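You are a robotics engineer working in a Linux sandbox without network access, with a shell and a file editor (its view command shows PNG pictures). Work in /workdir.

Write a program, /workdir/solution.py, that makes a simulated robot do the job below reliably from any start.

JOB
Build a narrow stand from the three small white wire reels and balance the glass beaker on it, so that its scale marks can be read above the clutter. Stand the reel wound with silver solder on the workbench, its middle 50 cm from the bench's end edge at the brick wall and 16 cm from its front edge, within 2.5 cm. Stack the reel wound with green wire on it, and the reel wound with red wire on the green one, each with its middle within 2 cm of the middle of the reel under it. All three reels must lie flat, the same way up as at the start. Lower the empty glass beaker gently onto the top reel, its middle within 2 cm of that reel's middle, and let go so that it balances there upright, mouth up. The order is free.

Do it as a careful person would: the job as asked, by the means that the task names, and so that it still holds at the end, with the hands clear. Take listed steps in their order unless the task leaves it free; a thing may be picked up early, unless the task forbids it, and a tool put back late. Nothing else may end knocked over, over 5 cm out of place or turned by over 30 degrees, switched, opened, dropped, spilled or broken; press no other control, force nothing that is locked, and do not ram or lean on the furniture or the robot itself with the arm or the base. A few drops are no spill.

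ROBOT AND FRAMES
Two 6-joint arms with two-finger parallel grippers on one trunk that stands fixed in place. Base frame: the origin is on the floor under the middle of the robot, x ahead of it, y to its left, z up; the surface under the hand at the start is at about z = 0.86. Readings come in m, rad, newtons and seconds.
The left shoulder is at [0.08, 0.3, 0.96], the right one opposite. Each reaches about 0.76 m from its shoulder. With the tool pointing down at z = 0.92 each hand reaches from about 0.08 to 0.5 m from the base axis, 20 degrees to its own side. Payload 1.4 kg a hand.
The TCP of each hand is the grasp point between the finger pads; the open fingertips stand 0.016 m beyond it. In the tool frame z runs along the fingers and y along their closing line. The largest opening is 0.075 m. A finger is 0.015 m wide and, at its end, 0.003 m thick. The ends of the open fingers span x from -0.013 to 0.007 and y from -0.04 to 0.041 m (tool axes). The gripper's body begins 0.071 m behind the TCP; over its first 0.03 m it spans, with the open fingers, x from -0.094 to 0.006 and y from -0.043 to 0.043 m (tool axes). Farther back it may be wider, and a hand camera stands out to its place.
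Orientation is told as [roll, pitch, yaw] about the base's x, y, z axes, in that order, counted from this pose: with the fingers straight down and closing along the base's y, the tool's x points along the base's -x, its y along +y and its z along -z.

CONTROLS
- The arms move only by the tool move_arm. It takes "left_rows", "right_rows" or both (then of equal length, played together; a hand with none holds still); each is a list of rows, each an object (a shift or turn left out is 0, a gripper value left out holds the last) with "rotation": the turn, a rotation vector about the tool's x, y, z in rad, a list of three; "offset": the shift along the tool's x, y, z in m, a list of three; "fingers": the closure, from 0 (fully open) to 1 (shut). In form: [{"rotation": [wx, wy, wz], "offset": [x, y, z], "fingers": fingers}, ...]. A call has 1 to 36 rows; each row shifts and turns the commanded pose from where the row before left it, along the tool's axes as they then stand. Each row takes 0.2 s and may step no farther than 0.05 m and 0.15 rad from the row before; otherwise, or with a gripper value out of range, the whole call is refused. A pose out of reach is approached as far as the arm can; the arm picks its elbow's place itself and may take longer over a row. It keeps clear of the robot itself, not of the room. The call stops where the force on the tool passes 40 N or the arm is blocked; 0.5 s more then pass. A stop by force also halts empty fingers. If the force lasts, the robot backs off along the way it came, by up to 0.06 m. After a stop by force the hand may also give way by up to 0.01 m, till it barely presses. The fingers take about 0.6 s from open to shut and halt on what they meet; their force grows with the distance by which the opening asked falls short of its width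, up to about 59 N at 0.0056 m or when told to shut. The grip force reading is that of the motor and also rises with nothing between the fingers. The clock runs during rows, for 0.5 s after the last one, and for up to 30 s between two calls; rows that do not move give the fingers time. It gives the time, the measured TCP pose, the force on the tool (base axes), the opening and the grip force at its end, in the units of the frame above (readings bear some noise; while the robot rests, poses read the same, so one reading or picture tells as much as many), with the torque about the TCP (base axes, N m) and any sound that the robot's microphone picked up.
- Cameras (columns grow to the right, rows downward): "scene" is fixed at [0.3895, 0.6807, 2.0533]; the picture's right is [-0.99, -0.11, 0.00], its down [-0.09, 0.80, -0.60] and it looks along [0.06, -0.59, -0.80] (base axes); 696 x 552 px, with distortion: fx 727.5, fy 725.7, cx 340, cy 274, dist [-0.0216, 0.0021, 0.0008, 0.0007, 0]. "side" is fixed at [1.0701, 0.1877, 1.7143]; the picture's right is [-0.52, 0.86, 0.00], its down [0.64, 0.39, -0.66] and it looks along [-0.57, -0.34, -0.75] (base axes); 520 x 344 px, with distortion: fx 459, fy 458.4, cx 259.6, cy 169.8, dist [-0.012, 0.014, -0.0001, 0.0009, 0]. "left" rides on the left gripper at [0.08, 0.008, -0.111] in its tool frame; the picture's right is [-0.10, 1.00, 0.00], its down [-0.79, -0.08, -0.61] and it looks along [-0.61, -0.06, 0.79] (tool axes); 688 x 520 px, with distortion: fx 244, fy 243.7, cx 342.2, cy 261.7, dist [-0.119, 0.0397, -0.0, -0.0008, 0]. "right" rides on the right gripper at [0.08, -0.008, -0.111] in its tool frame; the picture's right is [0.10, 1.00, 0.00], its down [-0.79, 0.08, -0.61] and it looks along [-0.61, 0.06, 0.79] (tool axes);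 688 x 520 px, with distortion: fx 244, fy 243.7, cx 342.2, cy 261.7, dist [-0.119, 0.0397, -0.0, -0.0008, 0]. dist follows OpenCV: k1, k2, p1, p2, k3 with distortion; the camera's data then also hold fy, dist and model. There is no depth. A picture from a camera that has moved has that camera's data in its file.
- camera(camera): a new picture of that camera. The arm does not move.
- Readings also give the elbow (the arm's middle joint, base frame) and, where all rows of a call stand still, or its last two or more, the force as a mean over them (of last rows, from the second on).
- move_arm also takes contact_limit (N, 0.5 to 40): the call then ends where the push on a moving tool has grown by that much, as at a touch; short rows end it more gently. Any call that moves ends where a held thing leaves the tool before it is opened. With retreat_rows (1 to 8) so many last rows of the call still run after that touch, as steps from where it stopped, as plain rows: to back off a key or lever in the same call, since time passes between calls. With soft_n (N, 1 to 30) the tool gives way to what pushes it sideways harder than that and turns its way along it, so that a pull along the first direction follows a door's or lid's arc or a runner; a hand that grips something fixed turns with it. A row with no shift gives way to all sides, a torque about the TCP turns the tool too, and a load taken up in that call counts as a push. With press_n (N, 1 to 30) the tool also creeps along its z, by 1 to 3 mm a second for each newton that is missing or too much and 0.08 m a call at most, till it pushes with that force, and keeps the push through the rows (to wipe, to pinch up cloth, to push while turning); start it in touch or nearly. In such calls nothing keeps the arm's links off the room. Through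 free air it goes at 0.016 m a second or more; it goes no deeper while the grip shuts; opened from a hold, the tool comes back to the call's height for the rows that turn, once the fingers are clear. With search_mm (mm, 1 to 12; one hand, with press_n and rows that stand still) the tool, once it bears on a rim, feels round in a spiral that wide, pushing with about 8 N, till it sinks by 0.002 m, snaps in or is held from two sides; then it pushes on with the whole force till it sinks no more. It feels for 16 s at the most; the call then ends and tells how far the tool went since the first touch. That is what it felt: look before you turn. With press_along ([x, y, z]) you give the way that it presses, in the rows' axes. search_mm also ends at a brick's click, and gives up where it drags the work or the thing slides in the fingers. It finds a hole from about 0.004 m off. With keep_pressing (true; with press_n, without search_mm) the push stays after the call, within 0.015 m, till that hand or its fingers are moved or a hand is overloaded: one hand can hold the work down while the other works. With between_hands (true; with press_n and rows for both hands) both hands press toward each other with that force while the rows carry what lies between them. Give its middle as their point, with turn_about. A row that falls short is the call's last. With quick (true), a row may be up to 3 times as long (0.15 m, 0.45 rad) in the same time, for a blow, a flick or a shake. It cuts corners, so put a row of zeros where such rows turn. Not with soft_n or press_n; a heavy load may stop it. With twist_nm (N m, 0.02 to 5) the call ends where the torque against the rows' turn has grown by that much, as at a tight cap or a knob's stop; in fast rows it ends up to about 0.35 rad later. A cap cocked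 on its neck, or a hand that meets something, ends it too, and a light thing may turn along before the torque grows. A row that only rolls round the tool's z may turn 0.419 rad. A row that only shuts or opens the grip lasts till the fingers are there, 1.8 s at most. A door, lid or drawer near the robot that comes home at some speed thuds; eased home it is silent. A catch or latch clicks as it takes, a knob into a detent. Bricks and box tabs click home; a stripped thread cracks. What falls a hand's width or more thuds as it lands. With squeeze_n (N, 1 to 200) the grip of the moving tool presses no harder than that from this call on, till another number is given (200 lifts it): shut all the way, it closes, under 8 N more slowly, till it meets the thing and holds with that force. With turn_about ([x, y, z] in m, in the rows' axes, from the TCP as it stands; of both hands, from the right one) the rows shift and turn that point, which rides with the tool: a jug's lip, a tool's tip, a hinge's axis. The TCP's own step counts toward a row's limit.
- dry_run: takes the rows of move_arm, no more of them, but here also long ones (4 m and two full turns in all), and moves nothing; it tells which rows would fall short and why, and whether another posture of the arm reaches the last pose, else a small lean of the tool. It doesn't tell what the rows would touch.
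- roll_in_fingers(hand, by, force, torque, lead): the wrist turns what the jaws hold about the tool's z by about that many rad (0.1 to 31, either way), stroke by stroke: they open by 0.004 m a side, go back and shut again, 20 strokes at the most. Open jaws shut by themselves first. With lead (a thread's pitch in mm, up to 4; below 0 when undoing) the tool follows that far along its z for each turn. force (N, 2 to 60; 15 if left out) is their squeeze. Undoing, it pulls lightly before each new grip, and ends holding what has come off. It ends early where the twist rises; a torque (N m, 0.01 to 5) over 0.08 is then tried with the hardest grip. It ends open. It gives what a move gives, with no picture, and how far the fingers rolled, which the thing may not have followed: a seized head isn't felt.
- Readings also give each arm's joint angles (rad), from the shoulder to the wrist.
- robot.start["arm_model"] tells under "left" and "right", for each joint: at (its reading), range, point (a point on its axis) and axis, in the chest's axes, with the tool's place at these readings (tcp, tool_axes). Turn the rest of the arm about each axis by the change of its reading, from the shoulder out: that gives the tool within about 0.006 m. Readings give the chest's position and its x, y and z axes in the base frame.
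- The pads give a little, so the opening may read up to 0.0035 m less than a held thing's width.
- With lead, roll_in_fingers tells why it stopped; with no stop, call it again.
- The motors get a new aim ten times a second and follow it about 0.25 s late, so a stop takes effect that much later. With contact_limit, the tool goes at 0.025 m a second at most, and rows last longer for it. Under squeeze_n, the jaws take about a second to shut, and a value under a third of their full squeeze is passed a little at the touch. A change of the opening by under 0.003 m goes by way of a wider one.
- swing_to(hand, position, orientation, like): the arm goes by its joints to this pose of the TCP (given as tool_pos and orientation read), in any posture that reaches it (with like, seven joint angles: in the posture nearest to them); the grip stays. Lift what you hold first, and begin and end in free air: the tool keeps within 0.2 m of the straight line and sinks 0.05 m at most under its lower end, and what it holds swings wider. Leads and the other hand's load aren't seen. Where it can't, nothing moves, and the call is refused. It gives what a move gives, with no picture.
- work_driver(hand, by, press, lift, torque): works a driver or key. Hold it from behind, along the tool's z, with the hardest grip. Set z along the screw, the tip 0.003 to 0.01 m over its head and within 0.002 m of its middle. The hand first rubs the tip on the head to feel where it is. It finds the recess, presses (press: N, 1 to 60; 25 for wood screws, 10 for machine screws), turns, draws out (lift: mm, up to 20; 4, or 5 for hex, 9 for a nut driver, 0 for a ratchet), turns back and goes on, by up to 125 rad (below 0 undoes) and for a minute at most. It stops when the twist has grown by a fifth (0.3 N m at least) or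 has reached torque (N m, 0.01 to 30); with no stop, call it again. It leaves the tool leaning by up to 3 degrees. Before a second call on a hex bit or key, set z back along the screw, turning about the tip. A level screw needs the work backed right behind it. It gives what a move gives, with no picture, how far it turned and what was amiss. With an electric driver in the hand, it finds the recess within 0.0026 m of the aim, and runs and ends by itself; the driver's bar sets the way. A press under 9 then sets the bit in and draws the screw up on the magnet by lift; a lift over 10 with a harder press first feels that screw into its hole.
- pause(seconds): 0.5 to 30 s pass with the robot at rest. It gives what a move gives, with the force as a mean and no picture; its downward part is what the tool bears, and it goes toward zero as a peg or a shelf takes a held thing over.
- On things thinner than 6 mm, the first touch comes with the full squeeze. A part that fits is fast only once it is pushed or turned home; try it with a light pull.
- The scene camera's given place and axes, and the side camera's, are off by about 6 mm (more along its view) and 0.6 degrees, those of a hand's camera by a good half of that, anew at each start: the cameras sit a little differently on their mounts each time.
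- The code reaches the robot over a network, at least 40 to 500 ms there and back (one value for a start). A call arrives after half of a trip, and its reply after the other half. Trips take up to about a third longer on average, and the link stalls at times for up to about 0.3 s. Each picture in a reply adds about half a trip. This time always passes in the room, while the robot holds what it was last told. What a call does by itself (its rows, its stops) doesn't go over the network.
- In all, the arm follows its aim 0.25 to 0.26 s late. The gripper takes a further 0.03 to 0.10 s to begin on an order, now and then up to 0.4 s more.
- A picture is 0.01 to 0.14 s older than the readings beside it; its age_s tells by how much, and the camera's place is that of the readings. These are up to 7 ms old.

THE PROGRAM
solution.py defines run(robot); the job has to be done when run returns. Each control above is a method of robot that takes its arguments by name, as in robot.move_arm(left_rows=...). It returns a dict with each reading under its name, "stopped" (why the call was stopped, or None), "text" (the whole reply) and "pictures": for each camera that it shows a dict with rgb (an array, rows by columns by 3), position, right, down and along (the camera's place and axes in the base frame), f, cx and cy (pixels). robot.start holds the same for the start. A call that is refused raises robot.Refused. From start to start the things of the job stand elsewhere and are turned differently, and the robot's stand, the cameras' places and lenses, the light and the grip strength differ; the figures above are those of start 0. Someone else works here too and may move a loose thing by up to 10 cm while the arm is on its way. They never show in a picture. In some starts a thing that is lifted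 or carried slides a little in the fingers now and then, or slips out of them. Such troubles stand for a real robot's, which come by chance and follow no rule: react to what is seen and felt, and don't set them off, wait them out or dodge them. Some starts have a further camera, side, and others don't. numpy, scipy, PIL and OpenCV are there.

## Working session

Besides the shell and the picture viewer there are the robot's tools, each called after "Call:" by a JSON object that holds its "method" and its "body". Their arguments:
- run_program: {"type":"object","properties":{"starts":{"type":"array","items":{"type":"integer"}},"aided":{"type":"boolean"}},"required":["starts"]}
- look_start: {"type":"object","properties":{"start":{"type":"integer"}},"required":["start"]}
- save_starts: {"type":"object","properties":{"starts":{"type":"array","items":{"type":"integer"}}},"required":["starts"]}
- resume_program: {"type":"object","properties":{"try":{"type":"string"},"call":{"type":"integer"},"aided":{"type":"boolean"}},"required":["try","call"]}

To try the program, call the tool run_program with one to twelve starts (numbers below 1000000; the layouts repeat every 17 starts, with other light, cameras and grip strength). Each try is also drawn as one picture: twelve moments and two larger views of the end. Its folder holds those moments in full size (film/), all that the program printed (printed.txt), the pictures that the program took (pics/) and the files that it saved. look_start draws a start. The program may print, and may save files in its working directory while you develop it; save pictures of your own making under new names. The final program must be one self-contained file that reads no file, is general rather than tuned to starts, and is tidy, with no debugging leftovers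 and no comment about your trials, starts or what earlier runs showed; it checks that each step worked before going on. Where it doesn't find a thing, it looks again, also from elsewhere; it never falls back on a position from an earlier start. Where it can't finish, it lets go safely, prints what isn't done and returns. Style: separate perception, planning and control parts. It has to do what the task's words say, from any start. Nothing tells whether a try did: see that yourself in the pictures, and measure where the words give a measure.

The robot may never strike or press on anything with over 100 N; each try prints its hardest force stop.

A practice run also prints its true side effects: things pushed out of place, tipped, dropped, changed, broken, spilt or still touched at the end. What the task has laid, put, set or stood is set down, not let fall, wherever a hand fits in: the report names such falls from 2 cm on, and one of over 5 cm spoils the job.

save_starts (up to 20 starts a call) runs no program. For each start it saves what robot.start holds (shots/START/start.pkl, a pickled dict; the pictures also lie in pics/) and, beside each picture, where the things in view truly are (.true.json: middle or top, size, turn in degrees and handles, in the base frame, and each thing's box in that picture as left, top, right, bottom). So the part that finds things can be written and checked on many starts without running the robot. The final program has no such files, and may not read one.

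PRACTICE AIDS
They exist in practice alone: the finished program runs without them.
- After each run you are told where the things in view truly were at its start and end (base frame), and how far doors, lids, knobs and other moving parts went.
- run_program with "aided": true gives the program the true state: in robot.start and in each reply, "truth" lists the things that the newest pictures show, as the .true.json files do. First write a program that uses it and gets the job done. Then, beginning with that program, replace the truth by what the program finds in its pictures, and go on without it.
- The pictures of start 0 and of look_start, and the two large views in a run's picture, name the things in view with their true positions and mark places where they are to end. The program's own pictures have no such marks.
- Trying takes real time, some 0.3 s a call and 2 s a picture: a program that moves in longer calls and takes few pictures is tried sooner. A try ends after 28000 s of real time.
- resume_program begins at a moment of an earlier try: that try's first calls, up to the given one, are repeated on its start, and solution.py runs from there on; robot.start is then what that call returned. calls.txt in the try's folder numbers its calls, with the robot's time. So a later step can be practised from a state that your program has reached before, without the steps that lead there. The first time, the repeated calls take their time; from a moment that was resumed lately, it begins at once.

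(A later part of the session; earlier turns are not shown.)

```bash
cd /workdir; cat src/11_bench.py src/13_fixed.py src/20_reach.py src/21_routes.py
```

```text
PLAN_STEP = 0.002
PLAN_X = np.arange(0.1, 1.1, PLAN_STEP)
PLAN_Y = np.arange(-1.0, 0.7, PLAN_STEP)


@dataclass
class Bench:
    """The bench top's front corner at the wall and the ways of its edges from there."""
    corner: np.ndarray
    inward: np.ndarray
    along: np.ndarray

    @property
    def goal(self):
        return on_bench(self.corner + FROM_FRONT_EDGE * self.inward + FROM_END_EDGE * self.along)

    def margin(self, xy):
        """How far inside the two edges points lie."""
        return np.minimum((xy - self.corner) @ self.inward, (xy - self.corner) @ self.along)


def plan_of(view, image, height=0.0):
    """An image of the view, redrawn from above in a plane over the bench; NaN where unseen."""
    return sample(image, view.project(on_bench(mesh(PLAN_X, PLAN_Y), height)), outside=np.nan)


def border_points(grey, white, axis):
    """Places where, going up an axis of the plan, dark ground gives way to a wide white top."""
    def mean_over(image, first, last):
        return np.mean([np.roll(image, -k, axis) for k in range(first, last + 1)], axis=0)

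    slope = np.nan_to_num(np.gradient(grey, axis=axis))
    steepest = slope >= ndimage.maximum_filter1d(slope, 9, axis=axis)
    step = mean_over(grey, -5, -2) < 0.72 * mean_over(grey, 2, 5)
    cells = np.argwhere(steepest & step & (mean_over(white, 2, 16) > 0.85))
    before, at, after = (np.roll(slope, k, axis)[tuple(cells.T)] for k in (1, 0, -1))
    cells = cells.astype(float)
    cells[:, axis] += 0.5 * (after - before) / np.maximum(2 * at - before - after, 1e-6)
    return cells * PLAN_STEP + [PLAN_X[0], PLAN_Y[0]]


def outer_edge(points, top, angles):
    """The points on the straight edge that has the most support and the least top beyond it."""
    bins = np.arange(-1.5, 1.5, PLAN_STEP)
    best_score, best = 0.0, None
    for angle in angles:
        normal = np.array([np.cos(angle), np.sin(angle)])
        support = np.convolve(np.histogram(points @ normal, bins)[0], [0.7, 1, 0.7], "same")
        covered = np.cumsum(np.histogram(top @ normal, bins)[0])
        beyond = (np.roll(covered, 3) - np.roll(covered, 103)) / 100
        score = np.where(support >= 25, support - 1.5 * beyond, 0)
        if score.max() > best_score:
            offset = bins[score.argmax()] + PLAN_STEP / 2
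            best_score, best = score.max(), points[np.abs(points @ normal - offset) < 0.003]
    return best


def line_way(points, like):
    way = np.linalg.svd(points - points.mean(axis=0), full_matrices=False)[2][0]
    return way * np.sign(way @ like)


def find_edges(view):
    """Points on the bench's front edge and on its end edge; None for an edge that isn't seen."""
    grey = plan_of(view, view.grey)
    white = np.nan_to_num(plan_of(view, view.whiteness)) * (grey > 0.58)
    labels, count = ndimage.label((white > 0.5) & (np.hypot(*np.gradient(grey)) < 0.03))
    bright = ndimage.mean(grey > 0.85, labels, np.arange(count + 1)) > 0.1
    white *= ndimage.binary_dilation(bright[labels] & (labels > 0), iterations=4)
    top = mesh(PLAN_X, PLAN_Y)[white > 0.5]
    front = outer_edge(border_points(grey, white, 0), top[::4], np.radians(np.arange(-20, 20, 0.25)))
    if front is None:
        return None, None
    along = line_way(front, [0, 1])
    inward = np.array([along[1], -along[0]])
    edge = front.mean(axis=0) @ inward
    points = border_points(grey, white, 1)
    angles = np.arctan2(along[1], along[0]) + np.radians(np.arange(-2, 2.1, 0.25))
    end = outer_edge(points[points @ inward > edge], top[top @ inward > edge], angles)
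    return front, end


def bench_from(front, end):
    along = line_way(front, [0, 1])
    inward = np.array([along[1], -along[0]])
    edge = front.mean(axis=0) @ inward
    weights = 1 / (0.1 + np.abs(end @ inward - edge - FROM_FRONT_EDGE)) ** 2
    return Bench(edge * inward + np.average(end @ along, weights=weights) * along, inward, along)


WORK_AREA = on_bench(mesh(np.arange(0.28, 0.82, 0.003), np.arange(-0.6, 0.46, 0.003))).reshape(-1, 3)


class FixedCamera:
    """A camera of the room, whose given pose is refined by things that the hands have found."""

    def __init__(self, robot, name):
        self.robot, self.name = robot, name
        self.shift, self.rotation = np.zeros(3), np.eye(3)
        self.view = self.bench = None

    def refresh(self):
        picture = self.robot.camera(camera=self.name)["pictures"][self.name]
        self.view = View(picture).correct(self.shift, self.rotation)

    def candidates(self, thing):
        return find_thing(self.view, thing, WORK_AREA, LEVEL, tries=4)

    def spot(self, thing, foot, spread):
        """Where this camera sees a thing that stands near the given place, or None."""
        found = find_thing(self.view, thing, foot + scatter(spread), LEVEL, tries=2)
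        return found[0][1].foot if found else None

    def register(self, feet):
        """Fit the camera's pose to the things' places and a square corner; find the bench."""
        front, end = find_edges(self.view)
        pairs = [(self.spot(thing, foot, 0.06), foot) for thing, foot in feet.items()]
        pairs = np.array([pair for pair in pairs if pair[0] is not None]).reshape(-1, 2, 3)

        def moved(change, points):
            rays = (points - self.view.origin) @ turn(change[3:]).T
            origin = self.view.origin + change[:3]
            return (origin + rays * ((points[:, 2:] - origin[2]) / rays[:, 2:]))[:, :2]

        def misfit(change):
            errors = [change[:3] @ self.view.axes / [0.006, 0.006, 0.012], change[3:] / 0.0105,
                      np.arcsinh((moved(change, pairs[:, 0]) - pairs[:, 1, :2]).ravel() / 0.028) * 2]
            if end is not None:
                skew = (line_way(moved(change, on_bench(front)), [0, 1])
                        @ line_way(moved(change, on_bench(end)), [1, 0]))
                errors.append([skew / (0.001 + 0.0006 / np.ptp(end[:, 0]))])
            return np.concatenate(errors)

        change = least_squares(misfit, np.zeros(6), x_scale=0.01).x
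        if end is not None:
            self.bench = bench_from(moved(change, on_bench(front)), moved(change, on_bench(end)))
        self.shift, self.rotation = self.shift + change[:3], turn(change[3:]) @ self.rotation
        self.view.correct(change[:3], turn(change[3:]))

    def clutter(self, feet):
        """Plan masks of what is not bare bench, the job's things aside, and of the blue vice."""
        grey = np.nan_to_num(plan_of(self.view, self.view.grey))
        around = cv2.morphologyEx(grey, cv2.MORPH_CLOSE, np.ones((111, 111), np.uint8))
        taken = (grey < 0.72 * around) | ~(plan_of(self.view, self.view.whiteness) > 0.5)
        own = np.zeros(self.view.grey.shape, np.float32)
        for thing, foot in feet.items():
            hull = foot + ring(thing.radius + 0.014, [[0.0], [thing.height]], np.arange(0, 360, 20))
            pixels = self.view.project(hull.reshape(-1, 3)).astype(np.int32)
            cv2.fillConvexPoly(own, cv2.convexHull(pixels), 1.0)
        taken = ndimage.binary_opening(taken & ~(plan_of(self.view, own) > 0.5))
        blue = ndimage.binary_closing(ndimage.binary_opening(self.view.tint[..., 2] > 0.17), iterations=5)
        tall = np.all([plan_of(self.view, blue.astype(np.float32), z) > 0.5 for z in (0.01, 0.07)], axis=0)
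        labels = ndimage.label(tall)[0]
        large = np.bincount(labels.ravel()) * PLAN_STEP ** 2 > 0.002
        return taken, large[labels] & (labels > 0)


# --------------------------------------------------------------------------------------------
# Planning
# --------------------------------------------------------------------------------------------

ARM_BASES = {"left": np.array([0.06, 0.3, 0.96]), "right": np.array([0.06, -0.3, 0.96])}
SHOULDER, UPPER_ARM, FOREARM, WRIST_LINK = 0.02, 0.264, 0.252, 0.074
WRIST_IN_TOOL = np.array([-0.0437, 0.0, -0.1655])
LONGEST_SPAN, SHARPEST_WRIST, SAG = 0.507, 1.74, 0.035
FLATTEST_LEAN = np.radians(72)
SKEWS = np.radians(np.arange(-45, 46, 15))

# Balls (x, y, z in the tool frame, radius) that enclose the open fingers, the body and the camera.
GRIPPER = np.array([(x, side * y, z, radius) for side in (-1, 1) for x, y, z, radius in [
    (-0.003, 0.040, 0.008, 0.007), (-0.012, 0.046, -0.025, 0.014), (-0.012, 0.048, -0.06, 0.018),
    (-0.055, 0.048, -0.06, 0.018), (-0.02, 0.02, -0.095, 0.028), (-0.068, 0.02, -0.095, 0.03),
    (-0.044, 0.01, -0.16, 0.045), (0.04, 0.005, -0.125, 0.02), (0.088, 0.012, -0.122, 0.018)]])


def heading_of(side, position, skew=0.0):
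    """The way in which the arm points to a place, turned by a skew."""
    offset = position - ARM_BASES[side]
    return np.arctan2(offset[..., 1], offset[..., 0]) + skew


def forward(heading):
    return np.stack([np.cos(heading), np.sin(heading), np.zeros_like(heading)], -1)


def tool_axes(heading, lean):
    """Axes (in columns) of a tool that leans toward a heading and closes along a level line."""
    ahead, lean = forward(heading), np.asarray(lean)[..., None]
    along, across = np.broadcast_arrays(np.sin(lean) * ahead - np.cos(lean) * UP, np.cross(UP, ahead))
    return np.stack([np.cross(across, along), across, along], -1)


def span(side, position, axes):
    """The distance from shoulder to wrist that a pose takes, sag allowed for; inf if out of reach."""
    spans = []
    for lift in (0.0, SAG):
        wrist = position + lift * UP + axes @ WRIST_IN_TOOL - ARM_BASES[side]
        outward = unit(wrist * [1, 1, 0])
        pitch = np.arctan2(axes[..., 2, 2], (axes[..., 2] * outward).sum(-1))
        out = (wrist * outward).sum(-1) - SHOULDER - WRIST_LINK * np.cos(pitch)
        up = wrist[..., 2] - WRIST_LINK * np.sin(pitch)
        length = np.hypot(out, up)
        corner = (length ** 2 + FOREARM ** 2 - UPPER_ARM ** 2) / (2 * length * FOREARM)
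        bend = np.arctan2(up, out) - np.arccos(np.clip(corner, -1, 1)) - pitch
        spans.append(np.where((length < LONGEST_SPAN) & (bend < SHARPEST_WRIST), length, np.inf))
    return np.maximum(*spans)


def easy_pose(side, position, heading, lean, back_cost=100.0):
    """The pose in free air that the arm reaches with the least change of lean and step back."""
    backs, changes = mesh(np.arange(0, 0.3, 0.01), np.radians(np.arange(-30, 61, 2))).reshape(-1, 2).T
    places, axes = position - backs[:, None] * forward(heading), tool_axes(heading, lean + changes)
    reached = np.isfinite(span(side, places, axes)) & (lean + changes < FLATTEST_LEAN)
    if not reached.any():
        raise Failure(f"the {side} hand does not reach {position.round(2)}")
    best = np.where(reached, back_cost * backs + changes ** 2, np.inf).argmin()
    return places[best], axes[best]


@dataclass(frozen=True)
class Grasp:
    """Which hand takes a thing across its middle, and how far the tool leans."""
    thing: Thing
    side: str
    lean: float

    @classmethod
    def all_for(cls, thing):
        leans = (26, 33, 40, 46) if thing.is_reel else (46, 52, 58, 63, 68)
        return [cls(thing, side, np.radians(lean)) for side in ARM_BASES for lean in leans]

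    @property
    def height(self):
        """Of the TCP over the foot; it keeps fingertips and camera off the bench."""
        return 0.021 if self.thing.is_reel else 0.058 + 0.03 * (self.lean - np.pi / 4)

    @property
    def approach(self):
        """The stops on the way in, as (back, up) from the grasp pose."""
        if self.thing.is_reel:
            return (0.03, 0.085), (0.005, 0.035), (0.0, 0.0)
        return (0.06, 0.045), (0.055, 0.0), (0.03, 0.0), (0.0, 0.0)

    @property
    def awkwardness(self):
        return 2 * (self.lean - np.radians(37 if self.thing.is_reel else 54)) ** 2

    def pose(self, foot, skew, back=0.0, up=0.0):
        heading = heading_of(self.side, foot, skew)
        return foot + (self.height + up) * UP - back * forward(heading), tool_axes(heading, self.lean)


CARRY_GAP = 0.02
STACK_ZONE = 0.115
GRID_STEP = 0.02
CLUTTER_HEIGHT, VICE_HEIGHT = 0.03, 0.13
ROOM = 0.12
EXTRA_CARRY = 1.5


def plan_distance(mask):
    return ndimage.distance_transform_edt(~mask) * PLAN_STEP if mask.any() else np.ones(mask.shape)


def plan_lookup(field, points):
    cells = np.round((points[..., :2] - [PLAN_X[0], PLAN_Y[0]]) / PLAN_STEP).astype(int)
    return field[tuple(np.moveaxis(np.clip(cells, 0, np.array(field.shape) - 1), -1, 0))]


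class Surroundings:
    """What the hand and its load have to keep clear of."""

    def __init__(self, bench, taken, vice):
        self.bench = bench
        on_top = bench.margin(mesh(PLAN_X, PLAN_Y)) > 0.03
        self.to_clutter, self.to_vice = plan_distance(taken & on_top), plan_distance(vice)

    def crowding(self, feet, centres, radii=0.0, width=0.0):
        """The cost for balls (or level discs of a width) along the last axis; inf if they hit."""
        def gap(distance, top):
            gaps = np.hypot(np.maximum(distance - width, 0), np.maximum(centres[..., 2] - top, 0))
            return (gaps - radii).min(axis=-1)

        things = np.min([gap(np.linalg.norm(centres[..., :2] - foot[:2], axis=-1) - thing.radius,
                             foot[2] + thing.height) for thing, foot in feet.items()], axis=0)
        vice = gap(plan_lookup(self.to_vice, centres), BENCH_Z + VICE_HEIGHT)
        clutter = gap(plan_lookup(self.to_clutter, centres), BENCH_Z + CLUTTER_HEIGHT)
        cost = 12 * ramp(things, 0.04, 0.004) ** 3 + 12 * ramp(vice, 0.05, 0) + 3 * ramp(clutter, 0.02, 0)
        return np.where(things > 0.004, cost, np.inf)

    def hand_cost(self, feet, side, position, axes):
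        centres = position[..., None, :] + GRIPPER[:, :3] @ np.swapaxes(axes, -1, -2)
        stretch = np.maximum(span(side, position, axes) - 0.48, 0) / (LONGEST_SPAN - 0.48)
        return self.crowding(feet, centres, GRIPPER[:, 3]) + 4 * stretch ** 2

    def load_cost(self, feet, thing, foot):
        margin = self.bench.margin(foot[..., :2]) - thing.radius
        return self.crowding(feet, foot[..., None, :], width=thing.radius) + 8 * ramp(margin, 0.07, 0)

    def is_bare(self, places):
        """Whether a thing could be set down at places without meeting clutter or the bench's edge."""
        return (plan_lookup(self.to_clutter, places) > 0.045) & (self.bench.margin(places[..., :2]) > 0.07)

    def stop_cost(self, feet, grasp, foot):
        """For each skew, the cost of taking or leaving the thing at a place (or many places)."""
        foot = foot[..., None, :]
        costs = [self.hand_cost(feet, grasp.side, *grasp.pose(foot, SKEWS, *stop))
                 for stop in grasp.approach[1:]]
        cost = np.max(costs, axis=0) + self.load_cost(feet, grasp.thing, foot + CARRY_GAP * UP)
        return 0.1 * cost + 0.4 * SKEWS ** 2 + grasp.awkwardness / 2


@dataclass
class Waypoint:
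    """A place of the carried thing's foot; `haven` tells that it may be set down right below."""
    place: np.ndarray
    skew: float
    haven: bool = False


@dataclass
class Carry:
    """A grasp and the way between two resting places."""
    grasp: Grasp
    start: np.ndarray
    way: list
    end: np.ndarray
    cost: float


def legs_of(way):
    """The way cut into short legs that are either level or plumb."""
    legs = [[way[0]], []]
    for here, there in zip(way, way[1:]):
        rise = there.place[2] - here.place[2]
        if rise > 0.003:
            legs += [[Waypoint(here.place + rise * UP, here.skew)], [there]]
        elif rise < -0.003:
            legs += [[Waypoint(there.place - rise * UP, there.skew)], [there], []]
        elif len(legs[-1]) < 4:
            legs[-1].append(there)
        else:
            legs.append([there])
    return [leg for leg in legs if leg]


class Roadmap:
    """The ways over the bench for one grasp: just clear of the top, higher only by the stack."""

    def __init__(self, surroundings, feet, grasp, places, raised):
        self.surroundings, self.feet, self.grasp = surroundings, feet, grasp
        self.places = places + CARRY_GAP * UP
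        for foot in raised:
            near = np.linalg.norm(places[..., :2] - foot[:2], axis=-1) < STACK_ZONE
            self.places[near, 2] = np.maximum(self.places[near, 2], foot[2] + CARRY_GAP)
        held = self.places[..., None, :]
        self.cost = (1 + 20 * (held[..., 2] - BENCH_Z - CARRY_GAP) + 0.5 * SKEWS ** 2
                     + surroundings.load_cost(feet, grasp.thing, held)
                     + surroundings.hand_cost(feet, grasp.side, *grasp.pose(held, SKEWS)))
        self.nodes = np.arange(self.cost.size).reshape(self.cost.shape)
        self.graph = self.links()

    def links(self):
        cells = np.argwhere(np.isfinite(self.cost))
        starts, ends, costs = [], [], []
        for step in ((1, 0, 0), (0, 1, 0), (1, 1, 0), (1, -1, 0), (0, 0, 1)):
            inside = cells[np.all((cells + step >= 0) & (cells + step < self.cost.shape), axis=1)]
            here, there = tuple(inside.T), tuple((inside + step).T)
            starts.append(self.nodes[here])
            ends.append(self.nodes[there])
            costs.append(np.linalg.norm(step) * GRID_STEP * (self.cost[here] + self.cost[there]) / 2)
        starts, ends, costs = map(np.concatenate, (starts, ends, costs))
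        free = np.isfinite(costs)
        return sparse.csr_matrix((costs[free], (starts[free], ends[free])), (self.cost.size,) * 2)

    def nodes_at(self, foot):
        distance = np.linalg.norm(self.places[..., :2] - foot[:2], axis=-1)
        return self.nodes[np.unravel_index(distance.argmin(), distance.shape)]

    def flood(self, foot):
        """From a stop at a place: each node's cost and, for each first skew, its predecessors."""
        costs, before = dijkstra(self.graph, False, self.nodes_at(foot), return_predecessors=True)
        return costs + self.surroundings.stop_cost(self.feet, self.grasp, foot)[:, None], before

    def costs_to_bench(self, foot):
        """The cost of a carry between a place and each place of the bench."""
        return (self.flood(foot)[0].min(axis=0).reshape(self.cost.shape) + self.bench_stops).min(-1)

    @cached_property
    def bench_stops(self):
        return self.surroundings.stop_cost(self.feet, self.grasp, on_bench(self.places))

    def carry(self, start, end):
        costs, before = self.flood(start)
        last = self.nodes_at(end)
        costs = costs[:, last] + self.surroundings.stop_cost(self.feet, self.grasp, end)
        first, final = np.unravel_index(costs.argmin(), costs.shape)
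        way, node = [Waypoint(end + CARRY_GAP * UP, SKEWS[final])], before[first, last[final]]
        while node >= 0:
            *cell, skew = np.unravel_index(node, self.cost.shape)
            place = self.places[tuple(cell)]
            haven = self.cost.flat[node] < 1.4 and self.surroundings.is_bare(place)
            way.append(Waypoint(place, SKEWS[skew], haven))
            node = before[first, node]
        way.append(Waypoint(start + CARRY_GAP * UP, SKEWS[first], haven=True))
        return Carry(self.grasp, start, way[::-1], end, costs.min())


class Planner:
    """Plans the next carry of a thing on its way to a place."""

    def __init__(self, surroundings, feet, thing, end):
        self.surroundings, self.start, self.end = surroundings, feet[thing], end
        self.others = {other: foot for other, foot in feet.items() if other is not thing}
        self.places = on_bench(mesh(np.arange(0.3, 0.8, GRID_STEP), np.arange(-0.54, 0.44, GRID_STEP))
                               + self.start[:2] % GRID_STEP)
        self.maps = [Roadmap(surroundings, self.others, grasp, self.places, (self.start, end))
                     for grasp in Grasp.all_for(thing)]

    def carry_to(self, end):
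        return min((road.carry(self.start, end) for road in self.maps), key=lambda carry: carry.cost)

    def by_way_of_bench(self, avoided=()):
        """The first leg to the best place to change grasp or hand, and the cost of both legs."""
        costs = sum(np.min([road.costs_to_bench(foot) for road in self.maps], axis=0)
                    for foot in (self.start, self.end))
        costs += 2 * ~self.surroundings.is_bare(self.places)
        nearest = np.min([np.linalg.norm(self.places[..., :2] - foot[:2], axis=-1)
                          for foot in (self.start, self.end, *self.others.values(), *avoided)], axis=0)
        costs += 40 * np.maximum(ROOM - nearest, 0)
        return self.carry_to(self.places[np.unravel_index(costs.argmin(), costs.shape)]), costs.min()

    def onward(self):
        """The whole way if one grasp does well, else the first of two legs; and the full cost."""
        carry = self.carry_to(self.end)
        if carry.cost > EXTRA_CARRY:
            leg, both = self.by_way_of_bench()
            if both + EXTRA_CARRY < carry.cost:
                return leg, both + EXTRA_CARRY
        return carry, carry.cost


def plan_aside(surroundings, feet, thing, avoided=()):
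    """A carry of a thing to a free place on the bench."""
    return Planner(surroundings, feet, thing, feet[thing]).by_way_of_bench(avoided)[0]


def plan_carry(surroundings, feet, thing, end, movable):
    """The next carry toward getting a thing to a place; it may first take another out of the way."""
    carry, cost = Planner(surroundings, feet, thing, end).onward()
    for blocker in movable:
        if cost > 2 * EXTRA_CARRY:
            leg = plan_aside(surroundings, feet, blocker, np.linspace(feet[thing], end, 12))
            _, after = Planner(surroundings, {**feet, blocker: leg.end}, thing, end).onward()
            if leg.cost + EXTRA_CARRY + after < cost:
                carry, cost = leg, leg.cost + EXTRA_CARRY + after
    return carry
```

```bash
cd /workdir; cat src/30_arm.py src/31_hand.py src/32_transfer.py
```

```text
# --------------------------------------------------------------------------------------------
# Control
# --------------------------------------------------------------------------------------------

MOST_ROWS = 36
FREE_STEP, CAREFUL_STEP, TOUCH_STEP, TURN_STEP = 0.04, 0.02, 0.0025, 0.1
MOST_LEAD, MOST_LEAD_TURN = np.array([0.02, 0.02, 0.055]), 0.09
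CRUISE_HEIGHT = 0.18


def turn_vector(rotation):
    return Rotation.from_matrix(rotation).as_rotvec()


class Arm:
    """A soft arm, steered so that its readings, not just its commands, get to a pose."""

    def __init__(self, robot, side):
        self.robot, self.side = robot, side
        self.position = self.axes = self.opening = None
        self.read(robot.start)
        self.aim, self.aim_axes = self.position, self.axes

    def read(self, reply):
        self.position = np.array(reply[f"{self.side}_tool_pos"])
        attitude = Rotation.from_euler("xyz", reply[f"{self.side}_orientation"])
        self.axes = attitude.as_matrix() @ TOOL_DOWN
        self.opening = reply[f"{self.side}_gripper_width"]

    def play(self, rows, **options):
        rows = rows + [{"offset": [0.0, 0.0, 0.0]}]
        for first in range(0, len(rows), MOST_ROWS):
            options[f"{self.side}_rows"] = rows[first:first + MOST_ROWS]
            reply = self.robot.move_arm(**options)
            self.read(reply)
            if reply["stopped"]:
                self.aim, self.aim_axes = self.position, self.axes
                raise Failure(f"the {self.side} arm was stopped ({reply['stopped']})")

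    def rows_to(self, aim, aim_axes, step):
        """Rows that take the commanded pose straight to a new one."""
        shift, rotation = aim - self.aim, turn_vector(self.aim_axes.T @ aim_axes)
        count = int(max(np.linalg.norm(shift) / step, np.linalg.norm(rotation) / TURN_STEP)) + 1
        rows = [{"offset": (shift / count @ self.aim_axes @ turn(rotation * k / count)).tolist(),
                 "rotation": (rotation / count).tolist()} for k in range(count)]
        self.aim, self.aim_axes = aim, aim_axes
        return rows

    def follow(self, poses, step=CAREFUL_STEP):
        """Go through poses, the command keeping the lead that it has on the readings."""
        lead = np.clip(self.aim - self.position, -MOST_LEAD, MOST_LEAD)
        lead_turn = np.clip(turn_vector(self.aim_axes @ self.axes.T), -MOST_LEAD_TURN, MOST_LEAD_TURN)
        self.play([row for position, axes in poses
                   for row in self.rows_to(position + lead, turn(lead_turn) @ axes, step)])

    def settle(self, poses, within, step=CAREFUL_STEP):
        """Go through poses and make up for friction till the last is reached."""
        self.follow(poses, step)
        for _ in range(5):
            if np.linalg.norm(poses[-1][0] - self.position) < within:
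                return
            self.follow(poses[-1:])
        if np.linalg.norm(poses[-1][0] - self.position) > within + 0.01:
            raise Failure(f"the {self.side} hand did not get where it was sent")

    def travel(self, position, heading, lean):
        """Take the empty hand up, across over everything, and down to a pose in free air."""
        cruise = max(BENCH_Z + CRUISE_HEIGHT, position[2])
        if self.position[2] < cruise - 0.03:
            now = np.arctan2(-self.axes[0, 1], self.axes[1, 1]), np.arccos(-self.axes[2, 2].clip(-1, 1))
            self.settle([easy_pose(self.side, flat(self.position) + z * UP, *now)
                         for z in np.linspace(self.position[2], cruise, 4)[1:]], 0.02, FREE_STEP)
        self.settle([easy_pose(self.side, place, heading, lean, back_cost=1.0)
                     for place in (flat(position) + cruise * UP, position)], 0.015, FREE_STEP)

    def park(self):
        place = on_bench(ARM_BASES[self.side] + [0.24, 0, 0], CRUISE_HEIGHT + 0.01)
        if np.linalg.norm(place - self.position) > 0.03:
            self.travel(place, 0.0, np.radians(35))

    def touch_down(self, gap):
        """Sink in small steps till the readings stop following, then take the push off again.

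        Friction also holds the readings back, so a halt short of the expected gap has to last longer.
        """
        start, axes, push = self.position, self.axes, 0.0
        for _ in range(40):
            before = self.position[2]
            left = gap - (start[2] - before)
            if left < -0.018:
                break
            self.follow([(flat(start) + (before - TOUCH_STEP) * UP, axes)])
            sunk = before - self.position[2]
            push = 0.0 if sunk > 0.6 * TOUCH_STEP else push + TOUCH_STEP - sunk
            if push > 0.004 + np.clip(2.5 * (left - sunk - 0.002), 0, 0.018):
                self.play(self.rows_to(self.aim + (push + 0.002) * UP, self.aim_axes, CAREFUL_STEP))
                return
        raise Failure(f"the {self.side} hand found nothing to set its load on")


LIFTS = (-0.024, -0.012, 0.0, 0.012, 0.024)
LOOK_BACK, LOOK_HEIGHT, LOOK_LEAN = 0.085, 0.17, np.radians(42)
FULL_OPENING, SQUEEZE = 0.075, 35


class Hand(Arm):
    """An arm that sees.

    It learns where its camera sits (`lens`), how its tool is tilted against the readings (`twist`)
    and by how much its readings differ from the fixed cameras' map (`offset`).
    """

    def __init__(self, robot, side):
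        super().__init__(robot, side)
        view = View(robot.start["pictures"][side])
        self.mount, self.mount_axes = (view.origin - self.position) @ self.axes, self.axes.T @ view.axes
        self.lens, self.twist, self.offset = self.mount, np.eye(3), np.zeros(3)

    @property
    def true_axes(self):
        return self.axes @ self.twist

    def look(self):
        view = View(self.robot.camera(camera=self.side)["pictures"][self.side])
        self.axes = view.axes @ self.mount_axes.T
        self.position = view.origin - self.axes @ self.mount
        view.origin = self.position + self.true_axes @ self.lens
        view.axes = self.true_axes @ self.mount_axes
        return view

    def learn_lens(self):
        """Look at the open fingertips against the white bench till both stand out."""
        brightest = 0.0
        for out, share in ((0.35, 0.9), (0.38, 0.6), (0.32, 0.3), (0.4, 1.0)):
            place = on_bench([out, share * ARM_BASES[self.side][1]], CRUISE_HEIGHT - 0.02)
            self.travel(place, heading_of(self.side, place), np.radians(10))
            view = self.look()
            brightest = np.maximum(brightest, view.grey)
            shift = lens_shift(view, brightest, self.position, self.true_axes)
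            if shift is not None:
                self.lens = self.lens + shift
                return

    def level_by(self, view, sighting):
        """Take a standing thing's axis for the true vertical; return its foot, so corrected."""
        righting = turn(np.cross(sighting.axis, UP))
        self.twist = self.axes.T @ righting @ self.true_axes
        view.correct((righting - np.eye(3)) @ (view.origin - self.position), righting)
        return self.position + righting @ (sighting.foot - self.position)

    def unrolled(self, position, axes):
        """The pose to ask for so that the fingers truly close along a level line."""
        ahead = unit(np.cross(axes[:, 1], UP))
        return position, turn(-(axes @ turn_vector(self.twist) @ ahead) * ahead) @ axes

    def find(self, view, thing, foot, spread):
        """The foot of a thing that stands near a place, or None."""
        found = find_thing(view, thing, foot + scatter(spread, LIFTS), STANDING)
        return self.level_by(view, found[0][1]) if found else None

    def track(self, view, thing, foot):
        """The foot of a thing that should not have moved since the last look."""
        sighting = fit_outline(view, thing, foot, UP, STANDING)
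        seen = (self.level_by(view, sighting) if sighting.match >= GOOD_MATCH
                else self.find(view, thing, foot, 0.02))
        if seen is None or np.linalg.norm(seen - foot) > 0.015:
            raise Failure(f"the {thing.name} is no longer where it was")
        return seen

    def find_covered(self, view, reel, foot):
        """The foot of a reel whose top may be hidden, or None."""
        sighting = fit_outline(view, reel, foot, UP, STANDING, True)
        if sighting.match < SURE_MATCH or not is_sighted(view, reel, sighting):
            nudges = scatter(0.024, (-0.006, 0.0, 0.006), 0.008)
            sighting = fit_outline(view, reel, foot, UP, STANDING, True, nudges)
        return self.level_by(view, sighting) if is_sighted(view, reel, sighting) else None

    def see_stack(self, place, things):
        """The feet of as many of the things as stand on each other at a place of the map."""
        view = self.look_over(place)
        feet = [self.find_covered(view, things[0], place + self.offset)]
        if feet[0] is None:
            return []
        for lower, thing in zip(things, things[1:]):
            sighting = fit_outline(view, thing, feet[-1] + lower.height * UP, UP, LEVEL, True,
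                                   scatter(0.024, step=0.006))
            if not is_sighted(view, thing, sighting):
                break
            feet.append(sighting.foot)
        return feet

    def look_over(self, place, skew=0.0):
        """A view of a place of the map from above and behind."""
        heading = heading_of(self.side, place, skew)
        self.travel(on_bench(place, LOOK_HEIGHT) + self.offset - LOOK_BACK * forward(heading),
                    heading, LOOK_LEAN)
        return self.look()

    def open(self):
        closure = max(1 - self.opening / FULL_OPENING, 0)
        self.play([{"fingers": closure * share} for share in (0.8, 0.5, 0.0)])

    def shut(self):
        self.play([{"fingers": 1.0}], squeeze_n=SQUEEZE)


SLIDES = scatter(0.006, np.arange(-0.036, 0.005, 0.006), 0.006)
HOVER_GAP, TOUCH_CREEP = 0.012, 0.002


class Transfer:
    """One carry, from the first look at the thing till the open hand is clear of it."""

    def __init__(self, hand, carry, support=None, support_foot=None):
        """`support_foot` is where this hand has seen the reel that the thing is to stand on."""
        self.hand, self.carry, self.support, self.support_foot = hand, carry, support, support_foot
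        self.grasp, self.thing = carry.grasp, carry.grasp.thing
        self.skew = carry.way[0].skew
        self.gripped_foot = self.held_foot = self.held_axis = None
        self.trail = []
        self.last_place = carry.start

    def run(self):
        foot = self.first_look()
        try:
            self.take(self.close_in(foot))
            self.convey()
            self.lower_to(self.line_up() if self.support else self.as_read(self.carry.end)[2])
        except Failure:
            self.put_back()
            raise
        finally:
            self.withdraw()

    def as_read(self, place):
        """A place of the map in the hand's readings, true to what it saw at both ends of the way."""
        start, end, offset = self.carry.start, self.carry.end, self.hand.offset
        if self.support is None:
            return place + offset
        share = apart(place, start) / max(apart(place, start) + apart(place, end), 1e-6)
        return place + (1 - share) * offset + share * (self.support_foot + self.support.height * UP - end)

    def first_look(self):
        hand, expected = self.hand, self.carry.start + self.hand.offset
        view = hand.look_over(self.carry.start, self.skew)
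        if self.carry.start[2] > BENCH_Z + 0.01:
            return hand.track(view, self.thing, expected)
        foot = hand.find(view, self.thing, expected, 0.045)
        if foot is None or apart(foot, expected) > 0.025:
            raise Failure(f"the {self.thing.name} is not where it was")
        return foot

    def stop_pose(self, foot, stop):
        position, axes = self.grasp.pose(foot, self.skew, *stop)
        if stop == self.grasp.approach[0]:
            heading = heading_of(self.hand.side, foot, self.skew)
            position, axes = easy_pose(self.hand.side, position, heading, self.grasp.lean)
        return self.hand.unrolled(position, axes)

    def close_in(self, foot):
        """Bring the open fingers round the thing, looking at it anew at each stop."""
        hand = self.hand
        for number, stop in enumerate(self.grasp.approach):
            slack = np.array([0.003, 0.003 if self.thing.is_reel else 0.0015, 0.003])
            slack += 0.01 if number == 0 else [0.003, 0, 0.003] if any(stop) else 0
            for _ in range(4):
                hand.settle([self.stop_pose(foot, stop)], slack.max())
                foot = hand.track(hand.look(), self.thing, foot)
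                position, axes = self.stop_pose(foot, stop)
                miss = np.abs([np.cross(axes[:, 1], UP), axes[:, 1], UP] @ (position - hand.position))
                if np.all(miss < slack):
                    break
            if np.any(miss > 2 * slack):
                raise Failure(f"the fingers did not line up with the {self.thing.name}")
        hand.offset = foot - self.carry.start
        return foot

    def take(self, foot):
        hand = self.hand
        hand.shut()
        if not self.holding():
            raise Failure(f"the fingers missed the {self.thing.name}")
        sighting = fit_outline(hand.look(), self.thing, foot, UP, STANDING)
        self.note_load(sighting if sighting.match >= GOOD_MATCH else Sighting(foot, UP, 0.0))
        self.gripped_foot = self.held_foot

    def holding(self):
        return -0.008 < self.hand.opening - 2 * self.thing.radius < 0.006

    def note_load(self, sighting):
        self.held_foot = (sighting.foot - self.hand.position) @ self.hand.true_axes
        self.held_axis = sighting.axis @ self.hand.true_axes

    def load(self):
        """The foot and the axis of the thing in the fingers."""
        axes = self.hand.true_axes
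        return self.hand.position + axes @ self.held_foot, axes @ self.held_axis

    def check_load(self, view):
        """See how the thing sits in the fingers now."""
        if not self.holding():
            raise Failure(f"the {self.thing.name} slipped out of the fingers")
        sighting = snap_outline(view, self.thing, *self.load(), FROZEN)
        if sighting.match < SURE_MATCH:
            slid = fit_outline(view, self.thing, *self.load(), HELD, nudges=SLIDES)
            sighting = slid if slid.match > sighting.match + 0.15 else sighting
        if sighting.match < 0.8 * GOOD_MATCH:
            raise Failure(f"the {self.thing.name} is not seen in the fingers")
        self.note_load(sighting)

    def move_along(self, leg):
        poses = []
        for point in leg:
            _, axes = self.hand.unrolled(*self.grasp.pose(point.place, point.skew))
            poses.append((self.as_read(point.place) - axes @ self.hand.twist @ self.held_foot, axes))
        self.skew = leg[-1].skew
        self.hand.settle(poses, 0.006)

    def convey(self):
        """Carry the thing leg by leg; give up where it has slid too far to be carried on safely."""
        for leg in legs_of(self.carry.way):
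            self.trail += leg
            self.move_along(leg)
            self.check_load(self.hand.look())
            slide = np.linalg.norm(self.held_foot - self.gripped_foot)
            if slide > 0.005 + 0.12 * self.thing.height and apart(leg[-1].place, self.carry.end) > 0.06:
                raise Failure(f"the {self.thing.name} slid in the fingers")

    def line_up(self):
        """Hold the thing upright and centred just over its support; return the support's top."""
        hand = self.hand
        for looks_left in range(5, -1, -1):
            view = hand.look()
            below = hand.find_covered(view, self.support, self.support_foot)
            if below is None:
                raise Failure(f"the {self.support.name} is not where it was put")
            self.support_foot = below
            self.check_load(view)
            foot, axis = self.load()
            target = (below + (self.support.height + HOVER_GAP) * UP
                      - TOUCH_CREEP * unit(flat(hand.axes[:, 2])))
            if not looks_left or apart(foot, target) < 0.003 and abs(foot[2] - target[2]) < 0.006:
                break
            axes = turn(np.cross(axis, UP)) @ hand.axes
            if axis[2] > np.cos(0.04) or np.isinf(span(hand.side, hand.position, axes)):
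                axes = hand.axes
            hand.settle([(target - axes @ hand.twist @ self.held_foot, axes)], 0.004)
        if apart(foot, target) > 0.008:
            raise Failure(f"the {self.thing.name} did not line up with the {self.support.name}")
        return below[2] + self.support.height

    def lower_to(self, height):
        self.hand.touch_down(self.load()[0][2] - height)

    def put_back(self):
        """Set a thing that is still held down at the last haven that it passed."""
        if not self.trail or not self.holding():
            return
        havens = [number for number, point in enumerate(self.trail) if point.haven]
        back = self.trail[havens[-1]:][::-1]
        if len(back) > 1:
            for leg in legs_of(back):
                self.move_along(leg)
        self.lower_to(self.as_read(back[-1].place)[2] - CARRY_GAP)

    def withdraw(self):
        """Open the fingers and leave by the way in."""
        hand, stops = self.hand, self.grasp.approach
        if self.trail:
            self.last_place = on_bench(hand.position - hand.offset)
        hand.open()
        foot = hand.position - self.grasp.height * UP
        hand.settle([(self.stop_pose(foot, stop)[0], hand.axes) for stop in stops[-2:0:-1]], 0.012)
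        hand.follow([self.stop_pose(foot, stops[0])])
```

```bash
cd /workdir; cat src/40_job.py; cat common.py
```

```text
# --------------------------------------------------------------------------------------------
# Job
# --------------------------------------------------------------------------------------------

SEARCH_PLACES = on_bench(mesh(np.array([0.46, 0.62]), np.arange(-0.4, 0.36, 0.15))).reshape(-1, 3)
MOST_CARRIES = 20
NEAT, STACK_LIMIT, GOAL_LIMIT = 0.009, 0.016, 0.02


class Job:
    """Keeps the map of the four things and works toward the finished stack."""

    def __init__(self, robot):
        self.hands = {side: Hand(robot, side) for side in ARM_BASES}
        self.cameras = [FixedCamera(robot, name) for name in ("scene", "side")
                        if name in robot.start["pictures"]]
        self.feet, self.stack = {}, []
        self.placings = dict.fromkeys(STACK, 0)
        self.goal = self.surroundings = None

    def do(self):
        self.survey()
        for _ in range(MOST_CARRIES):
            if not self.unfinished():
                return
            self.attempt(*self.next_carry())
        if self.unfinished():
            raise Failure("too many carries went wrong")

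    def park(self):
        for hand in self.hands.values():
            hand.park()

    def overview(self):
        self.park()
        for camera in self.cameras:
            camera.refresh()

    def use(self, side):
        """A hand, with the other one out of its way."""
        for hand in self.hands.values():
            if hand.side != side:
                hand.park()
        return self.hands[side]

    def survey(self):
        """Find the things, the goal and the clutter."""
        self.overview()
        for side in self.hands:
            self.use(side).learn_lens()
        sighted = {thing: self.search(thing) for thing in STACK}
        self.overview()
        for camera in self.cameras:
            camera.register({thing: on_bench(foot) for thing, (_, foot) in sighted.items()})
        for thing in reversed(STACK):
            self.note(thing, *sighted[thing])
        benches = [camera.bench for camera in self.cameras if camera.bench]
        if not benches:
            raise Failure("the bench's edges were not found")
        self.goal = np.mean([bench.goal for bench in benches
                             if apart(bench.goal, benches[0].goal) < 0.03], axis=0)
        taken, vice = zip(*(camera.clutter(self.feet) for camera in self.cameras))
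        self.surroundings = Surroundings(benches[0], np.all(taken, axis=0), np.any(vice, axis=0))

    def search(self, thing, last_hand=None):
        """The hand that finds a thing on the bench, and the foot that it sees.

        It looks where the fixed cameras suspect the thing and where it last was, then everywhere.
        """
        hints = sorted((pair for camera in self.cameras for pair in camera.candidates(thing)),
                       key=lambda pair: -pair[0])
        hints = [sighting.foot for _, sighting in hints[:4]]
        last = [on_bench(self.feet[thing])] if thing in self.feet else []
        tried = []
        for place in hints[:1] + last + hints[1:] + list(SEARCH_PLACES):
            if any(apart(place, other) < 0.04 for other in tried):
                continue
            tried.append(place)
            side = "left" if place[1] > 0 else "right"
            hand = self.use(last_hand.side if last_hand and apart(place, last[0]) < 0.05 else side)
            foot = hand.find(hand.look_over(place), thing, place + hand.offset, 0.12)
            if foot is not None and apart(foot, place + hand.offset) > 0.045:
                place = on_bench(foot - hand.offset)
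                foot = hand.find(hand.look_over(place), thing, place + hand.offset, 0.045)
            if foot is not None:
                return hand, foot
        raise Failure(f"the {thing.name} was not found standing on the bench")

    def spot(self, thing, place, spread):
        """Where the fixed cameras see a thing near a place, or None."""
        spots = [camera.spot(thing, place, spread) for camera in self.cameras]
        spots = sorted((spot for spot in spots if spot is not None), key=lambda spot: apart(spot, place))
        return np.mean([spot for spot in spots if apart(spot, spots[0]) < 0.02], axis=0) if spots else None

    def note(self, thing, hand, foot):
        """Enter a thing that a hand has seen on the bench into the map."""
        guess = on_bench(foot - hand.offset)
        spot = self.spot(thing, guess, 0.03)
        self.feet[thing] = guess if spot is None else on_bench(spot)
        hand.offset = foot - self.feet[thing]

    def inspect_stack(self, hand):
        """See which of the stacked things are still there and how they stand; return their feet."""
        if not self.stack:
            return []
        base = self.feet[SOLDER]
        seen = hand.see_stack(base, self.stack)
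        self.stack = self.stack[:len(seen)]
        for thing, foot in zip(self.stack, seen):
            self.feet[thing] = base + foot - seen[0]
        return seen

    def review(self, hand, doubtful):
        """Bring the map up to date from the fixed cameras, and by a hand where they fail."""
        self.overview()
        if self.stack and self.stack[-1].is_reel:
            top = self.stack[-1]
            spot = self.spot(top, self.feet[top], 0.03)
            shift = 0 if spot is None else flat(spot - self.feet[top])
            self.feet.update({thing: self.feet[thing] + shift for thing in self.stack})
        for thing in STACK[len(self.stack):]:
            spot = None if thing in doubtful else self.spot(thing, on_bench(self.feet[thing]), 0.015)
            if spot is None:
                self.note(thing, *self.search(thing, hand if thing in doubtful else None))
            else:
                self.feet[thing] = on_bench(spot)

    def place_of(self, thing):
        """Where a thing belongs, and the reel under it."""
        if thing is SOLDER:
            return self.goal, None
        support = STACK[STACK.index(thing) - 1]
        return self.feet[support] + support.height * UP, support

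    def unfinished(self):
        """The things from the lowest one on that is not in its place."""
        for level, thing in enumerate(self.stack):
            worth_redoing = thing is self.stack[-1] and thing.is_reel and self.placings[thing] < 3
            limit = NEAT if worth_redoing else GOAL_LIMIT if thing is SOLDER else STACK_LIMIT
            if apart(self.feet[thing], self.place_of(thing)[0]) > limit:
                return STACK[level:]
        return STACK[len(self.stack):]

    def next_carry(self):
        """The next carry, and whether it ends in the thing's place."""
        thing = self.unfinished()[0]
        end = self.place_of(thing)[0]
        if thing in self.stack[:-1]:
            carry = plan_aside(self.surroundings, self.feet, self.stack[-1])
        else:
            carry = plan_carry(self.surroundings, self.feet, thing, end, self.unfinished()[1:])
        if np.isinf(carry.cost):
            raise Failure(f"no hand can bring the {thing.name} to its place")
        return carry, carry.end is end

    def attempt(self, carry, final):
        """Do a carry and see what came of it."""
        hand, thing = self.use(carry.grasp.side), carry.grasp.thing
        support, support_foot = self.place_of(thing)[1] if final else None, None
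        if support:
            seen = self.inspect_stack(hand)
            if support not in self.stack:
                print(f"Looking again: the {support.name} is not where it was put.")
                self.review(hand, [support])
                return
            support_foot = seen[STACK.index(support)]
        transfer, doubtful = Transfer(hand, carry, support, support_foot), []
        try:
            transfer.run()
            self.placings[thing] += final
        except Failure as failure:
            print(f"Looking again: {failure}.")
            doubtful.append(thing)
        self.feet[thing] = transfer.last_place if doubtful else carry.end
        self.stack = [other for other in self.stack if other is not thing]
        if thing is STACK[len(self.stack)] and apart(self.feet[thing], self.place_of(thing)[0]) < 0.05:
            self.stack.append(thing)
        topped = BEAKER in self.stack
        if thing in self.stack or doubtful and transfer.trail:
            self.inspect_stack(hand)
        if topped and BEAKER not in self.stack:
            raise Failure("the beaker is not seen on the stack")
        self.review(hand, doubtful)


def run(robot):
    job = Job(robot)
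    try:
        job.do()
        print("Done: the three reels are stacked and the beaker stands on them.")
    except (Failure, robot.Refused) as failure:
        print(f"Stopped: {failure}. Not in place: {', '.join(t.name for t in job.unfinished())}.")
        try:
            job.park()
        except (Failure, robot.Refused) as stuck:
            print(f"The hands are not parked: {stuck}.")
import pickle,json,numpy as np,glob,os,cv2
def load(s):
    d=pickle.load(open(f'/workdir/shots/{s}/start.pkl','rb'))
    t={}
    for f in glob.glob(f'/workdir/shots/{s}/pics/*.true.json'):
        for th in json.load(open(f))['things']:
            t.setdefault(th['name'],th)
    for th in json.load(open(f'/workdir/shots/{s}/pics/000_scene.true.json'))['things']: t[th['name']]=th
    return d,t
def proj(p,X):
    R=np.array([p['right'],p['down'],p['along']]); Y=(np.asarray(X)-p['position'])@R.T
    x=Y[...,0]/Y[...,2];y=Y[...,1]/Y[...,2];r2=x*x+y*y;k1,k2,p1,p2,k3=p['dist']
    g=1+k1*r2+k2*r2*r2
    return np.stack([p['f']*(x*g+2*p1*x*y+p2*(r2+2*x*x))+p['cx'],p['fy']*(y*g+p1*(r2+2*y*y)+2*p2*x*y)+p['cy']],-1),Y[...,2]
def circ(c,r,z,n=48):
    a=np.linspace(0,2*np.pi,n,endpoint=False); return np.stack([c[0]+r*np.cos(a),c[1]+r*np.sin(a),z+0*a],-1)
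def draw(im,p,X,col,k=1):
    uv,z=proj(p,X)
    if z.min()>0.02: cv2.polylines(im,[np.round(((uv+.5)*k-.5)*16).astype(np.int32)],True,col,1,cv2.LINE_AA,4)
def grid(ims,n):
    ims=list(ims)
    while len(ims)%n: ims.append(ims[0]*0)
    return np.vstack([np.hstack(ims[i:i+n]) for i in range(0,len(ims),n)])
```

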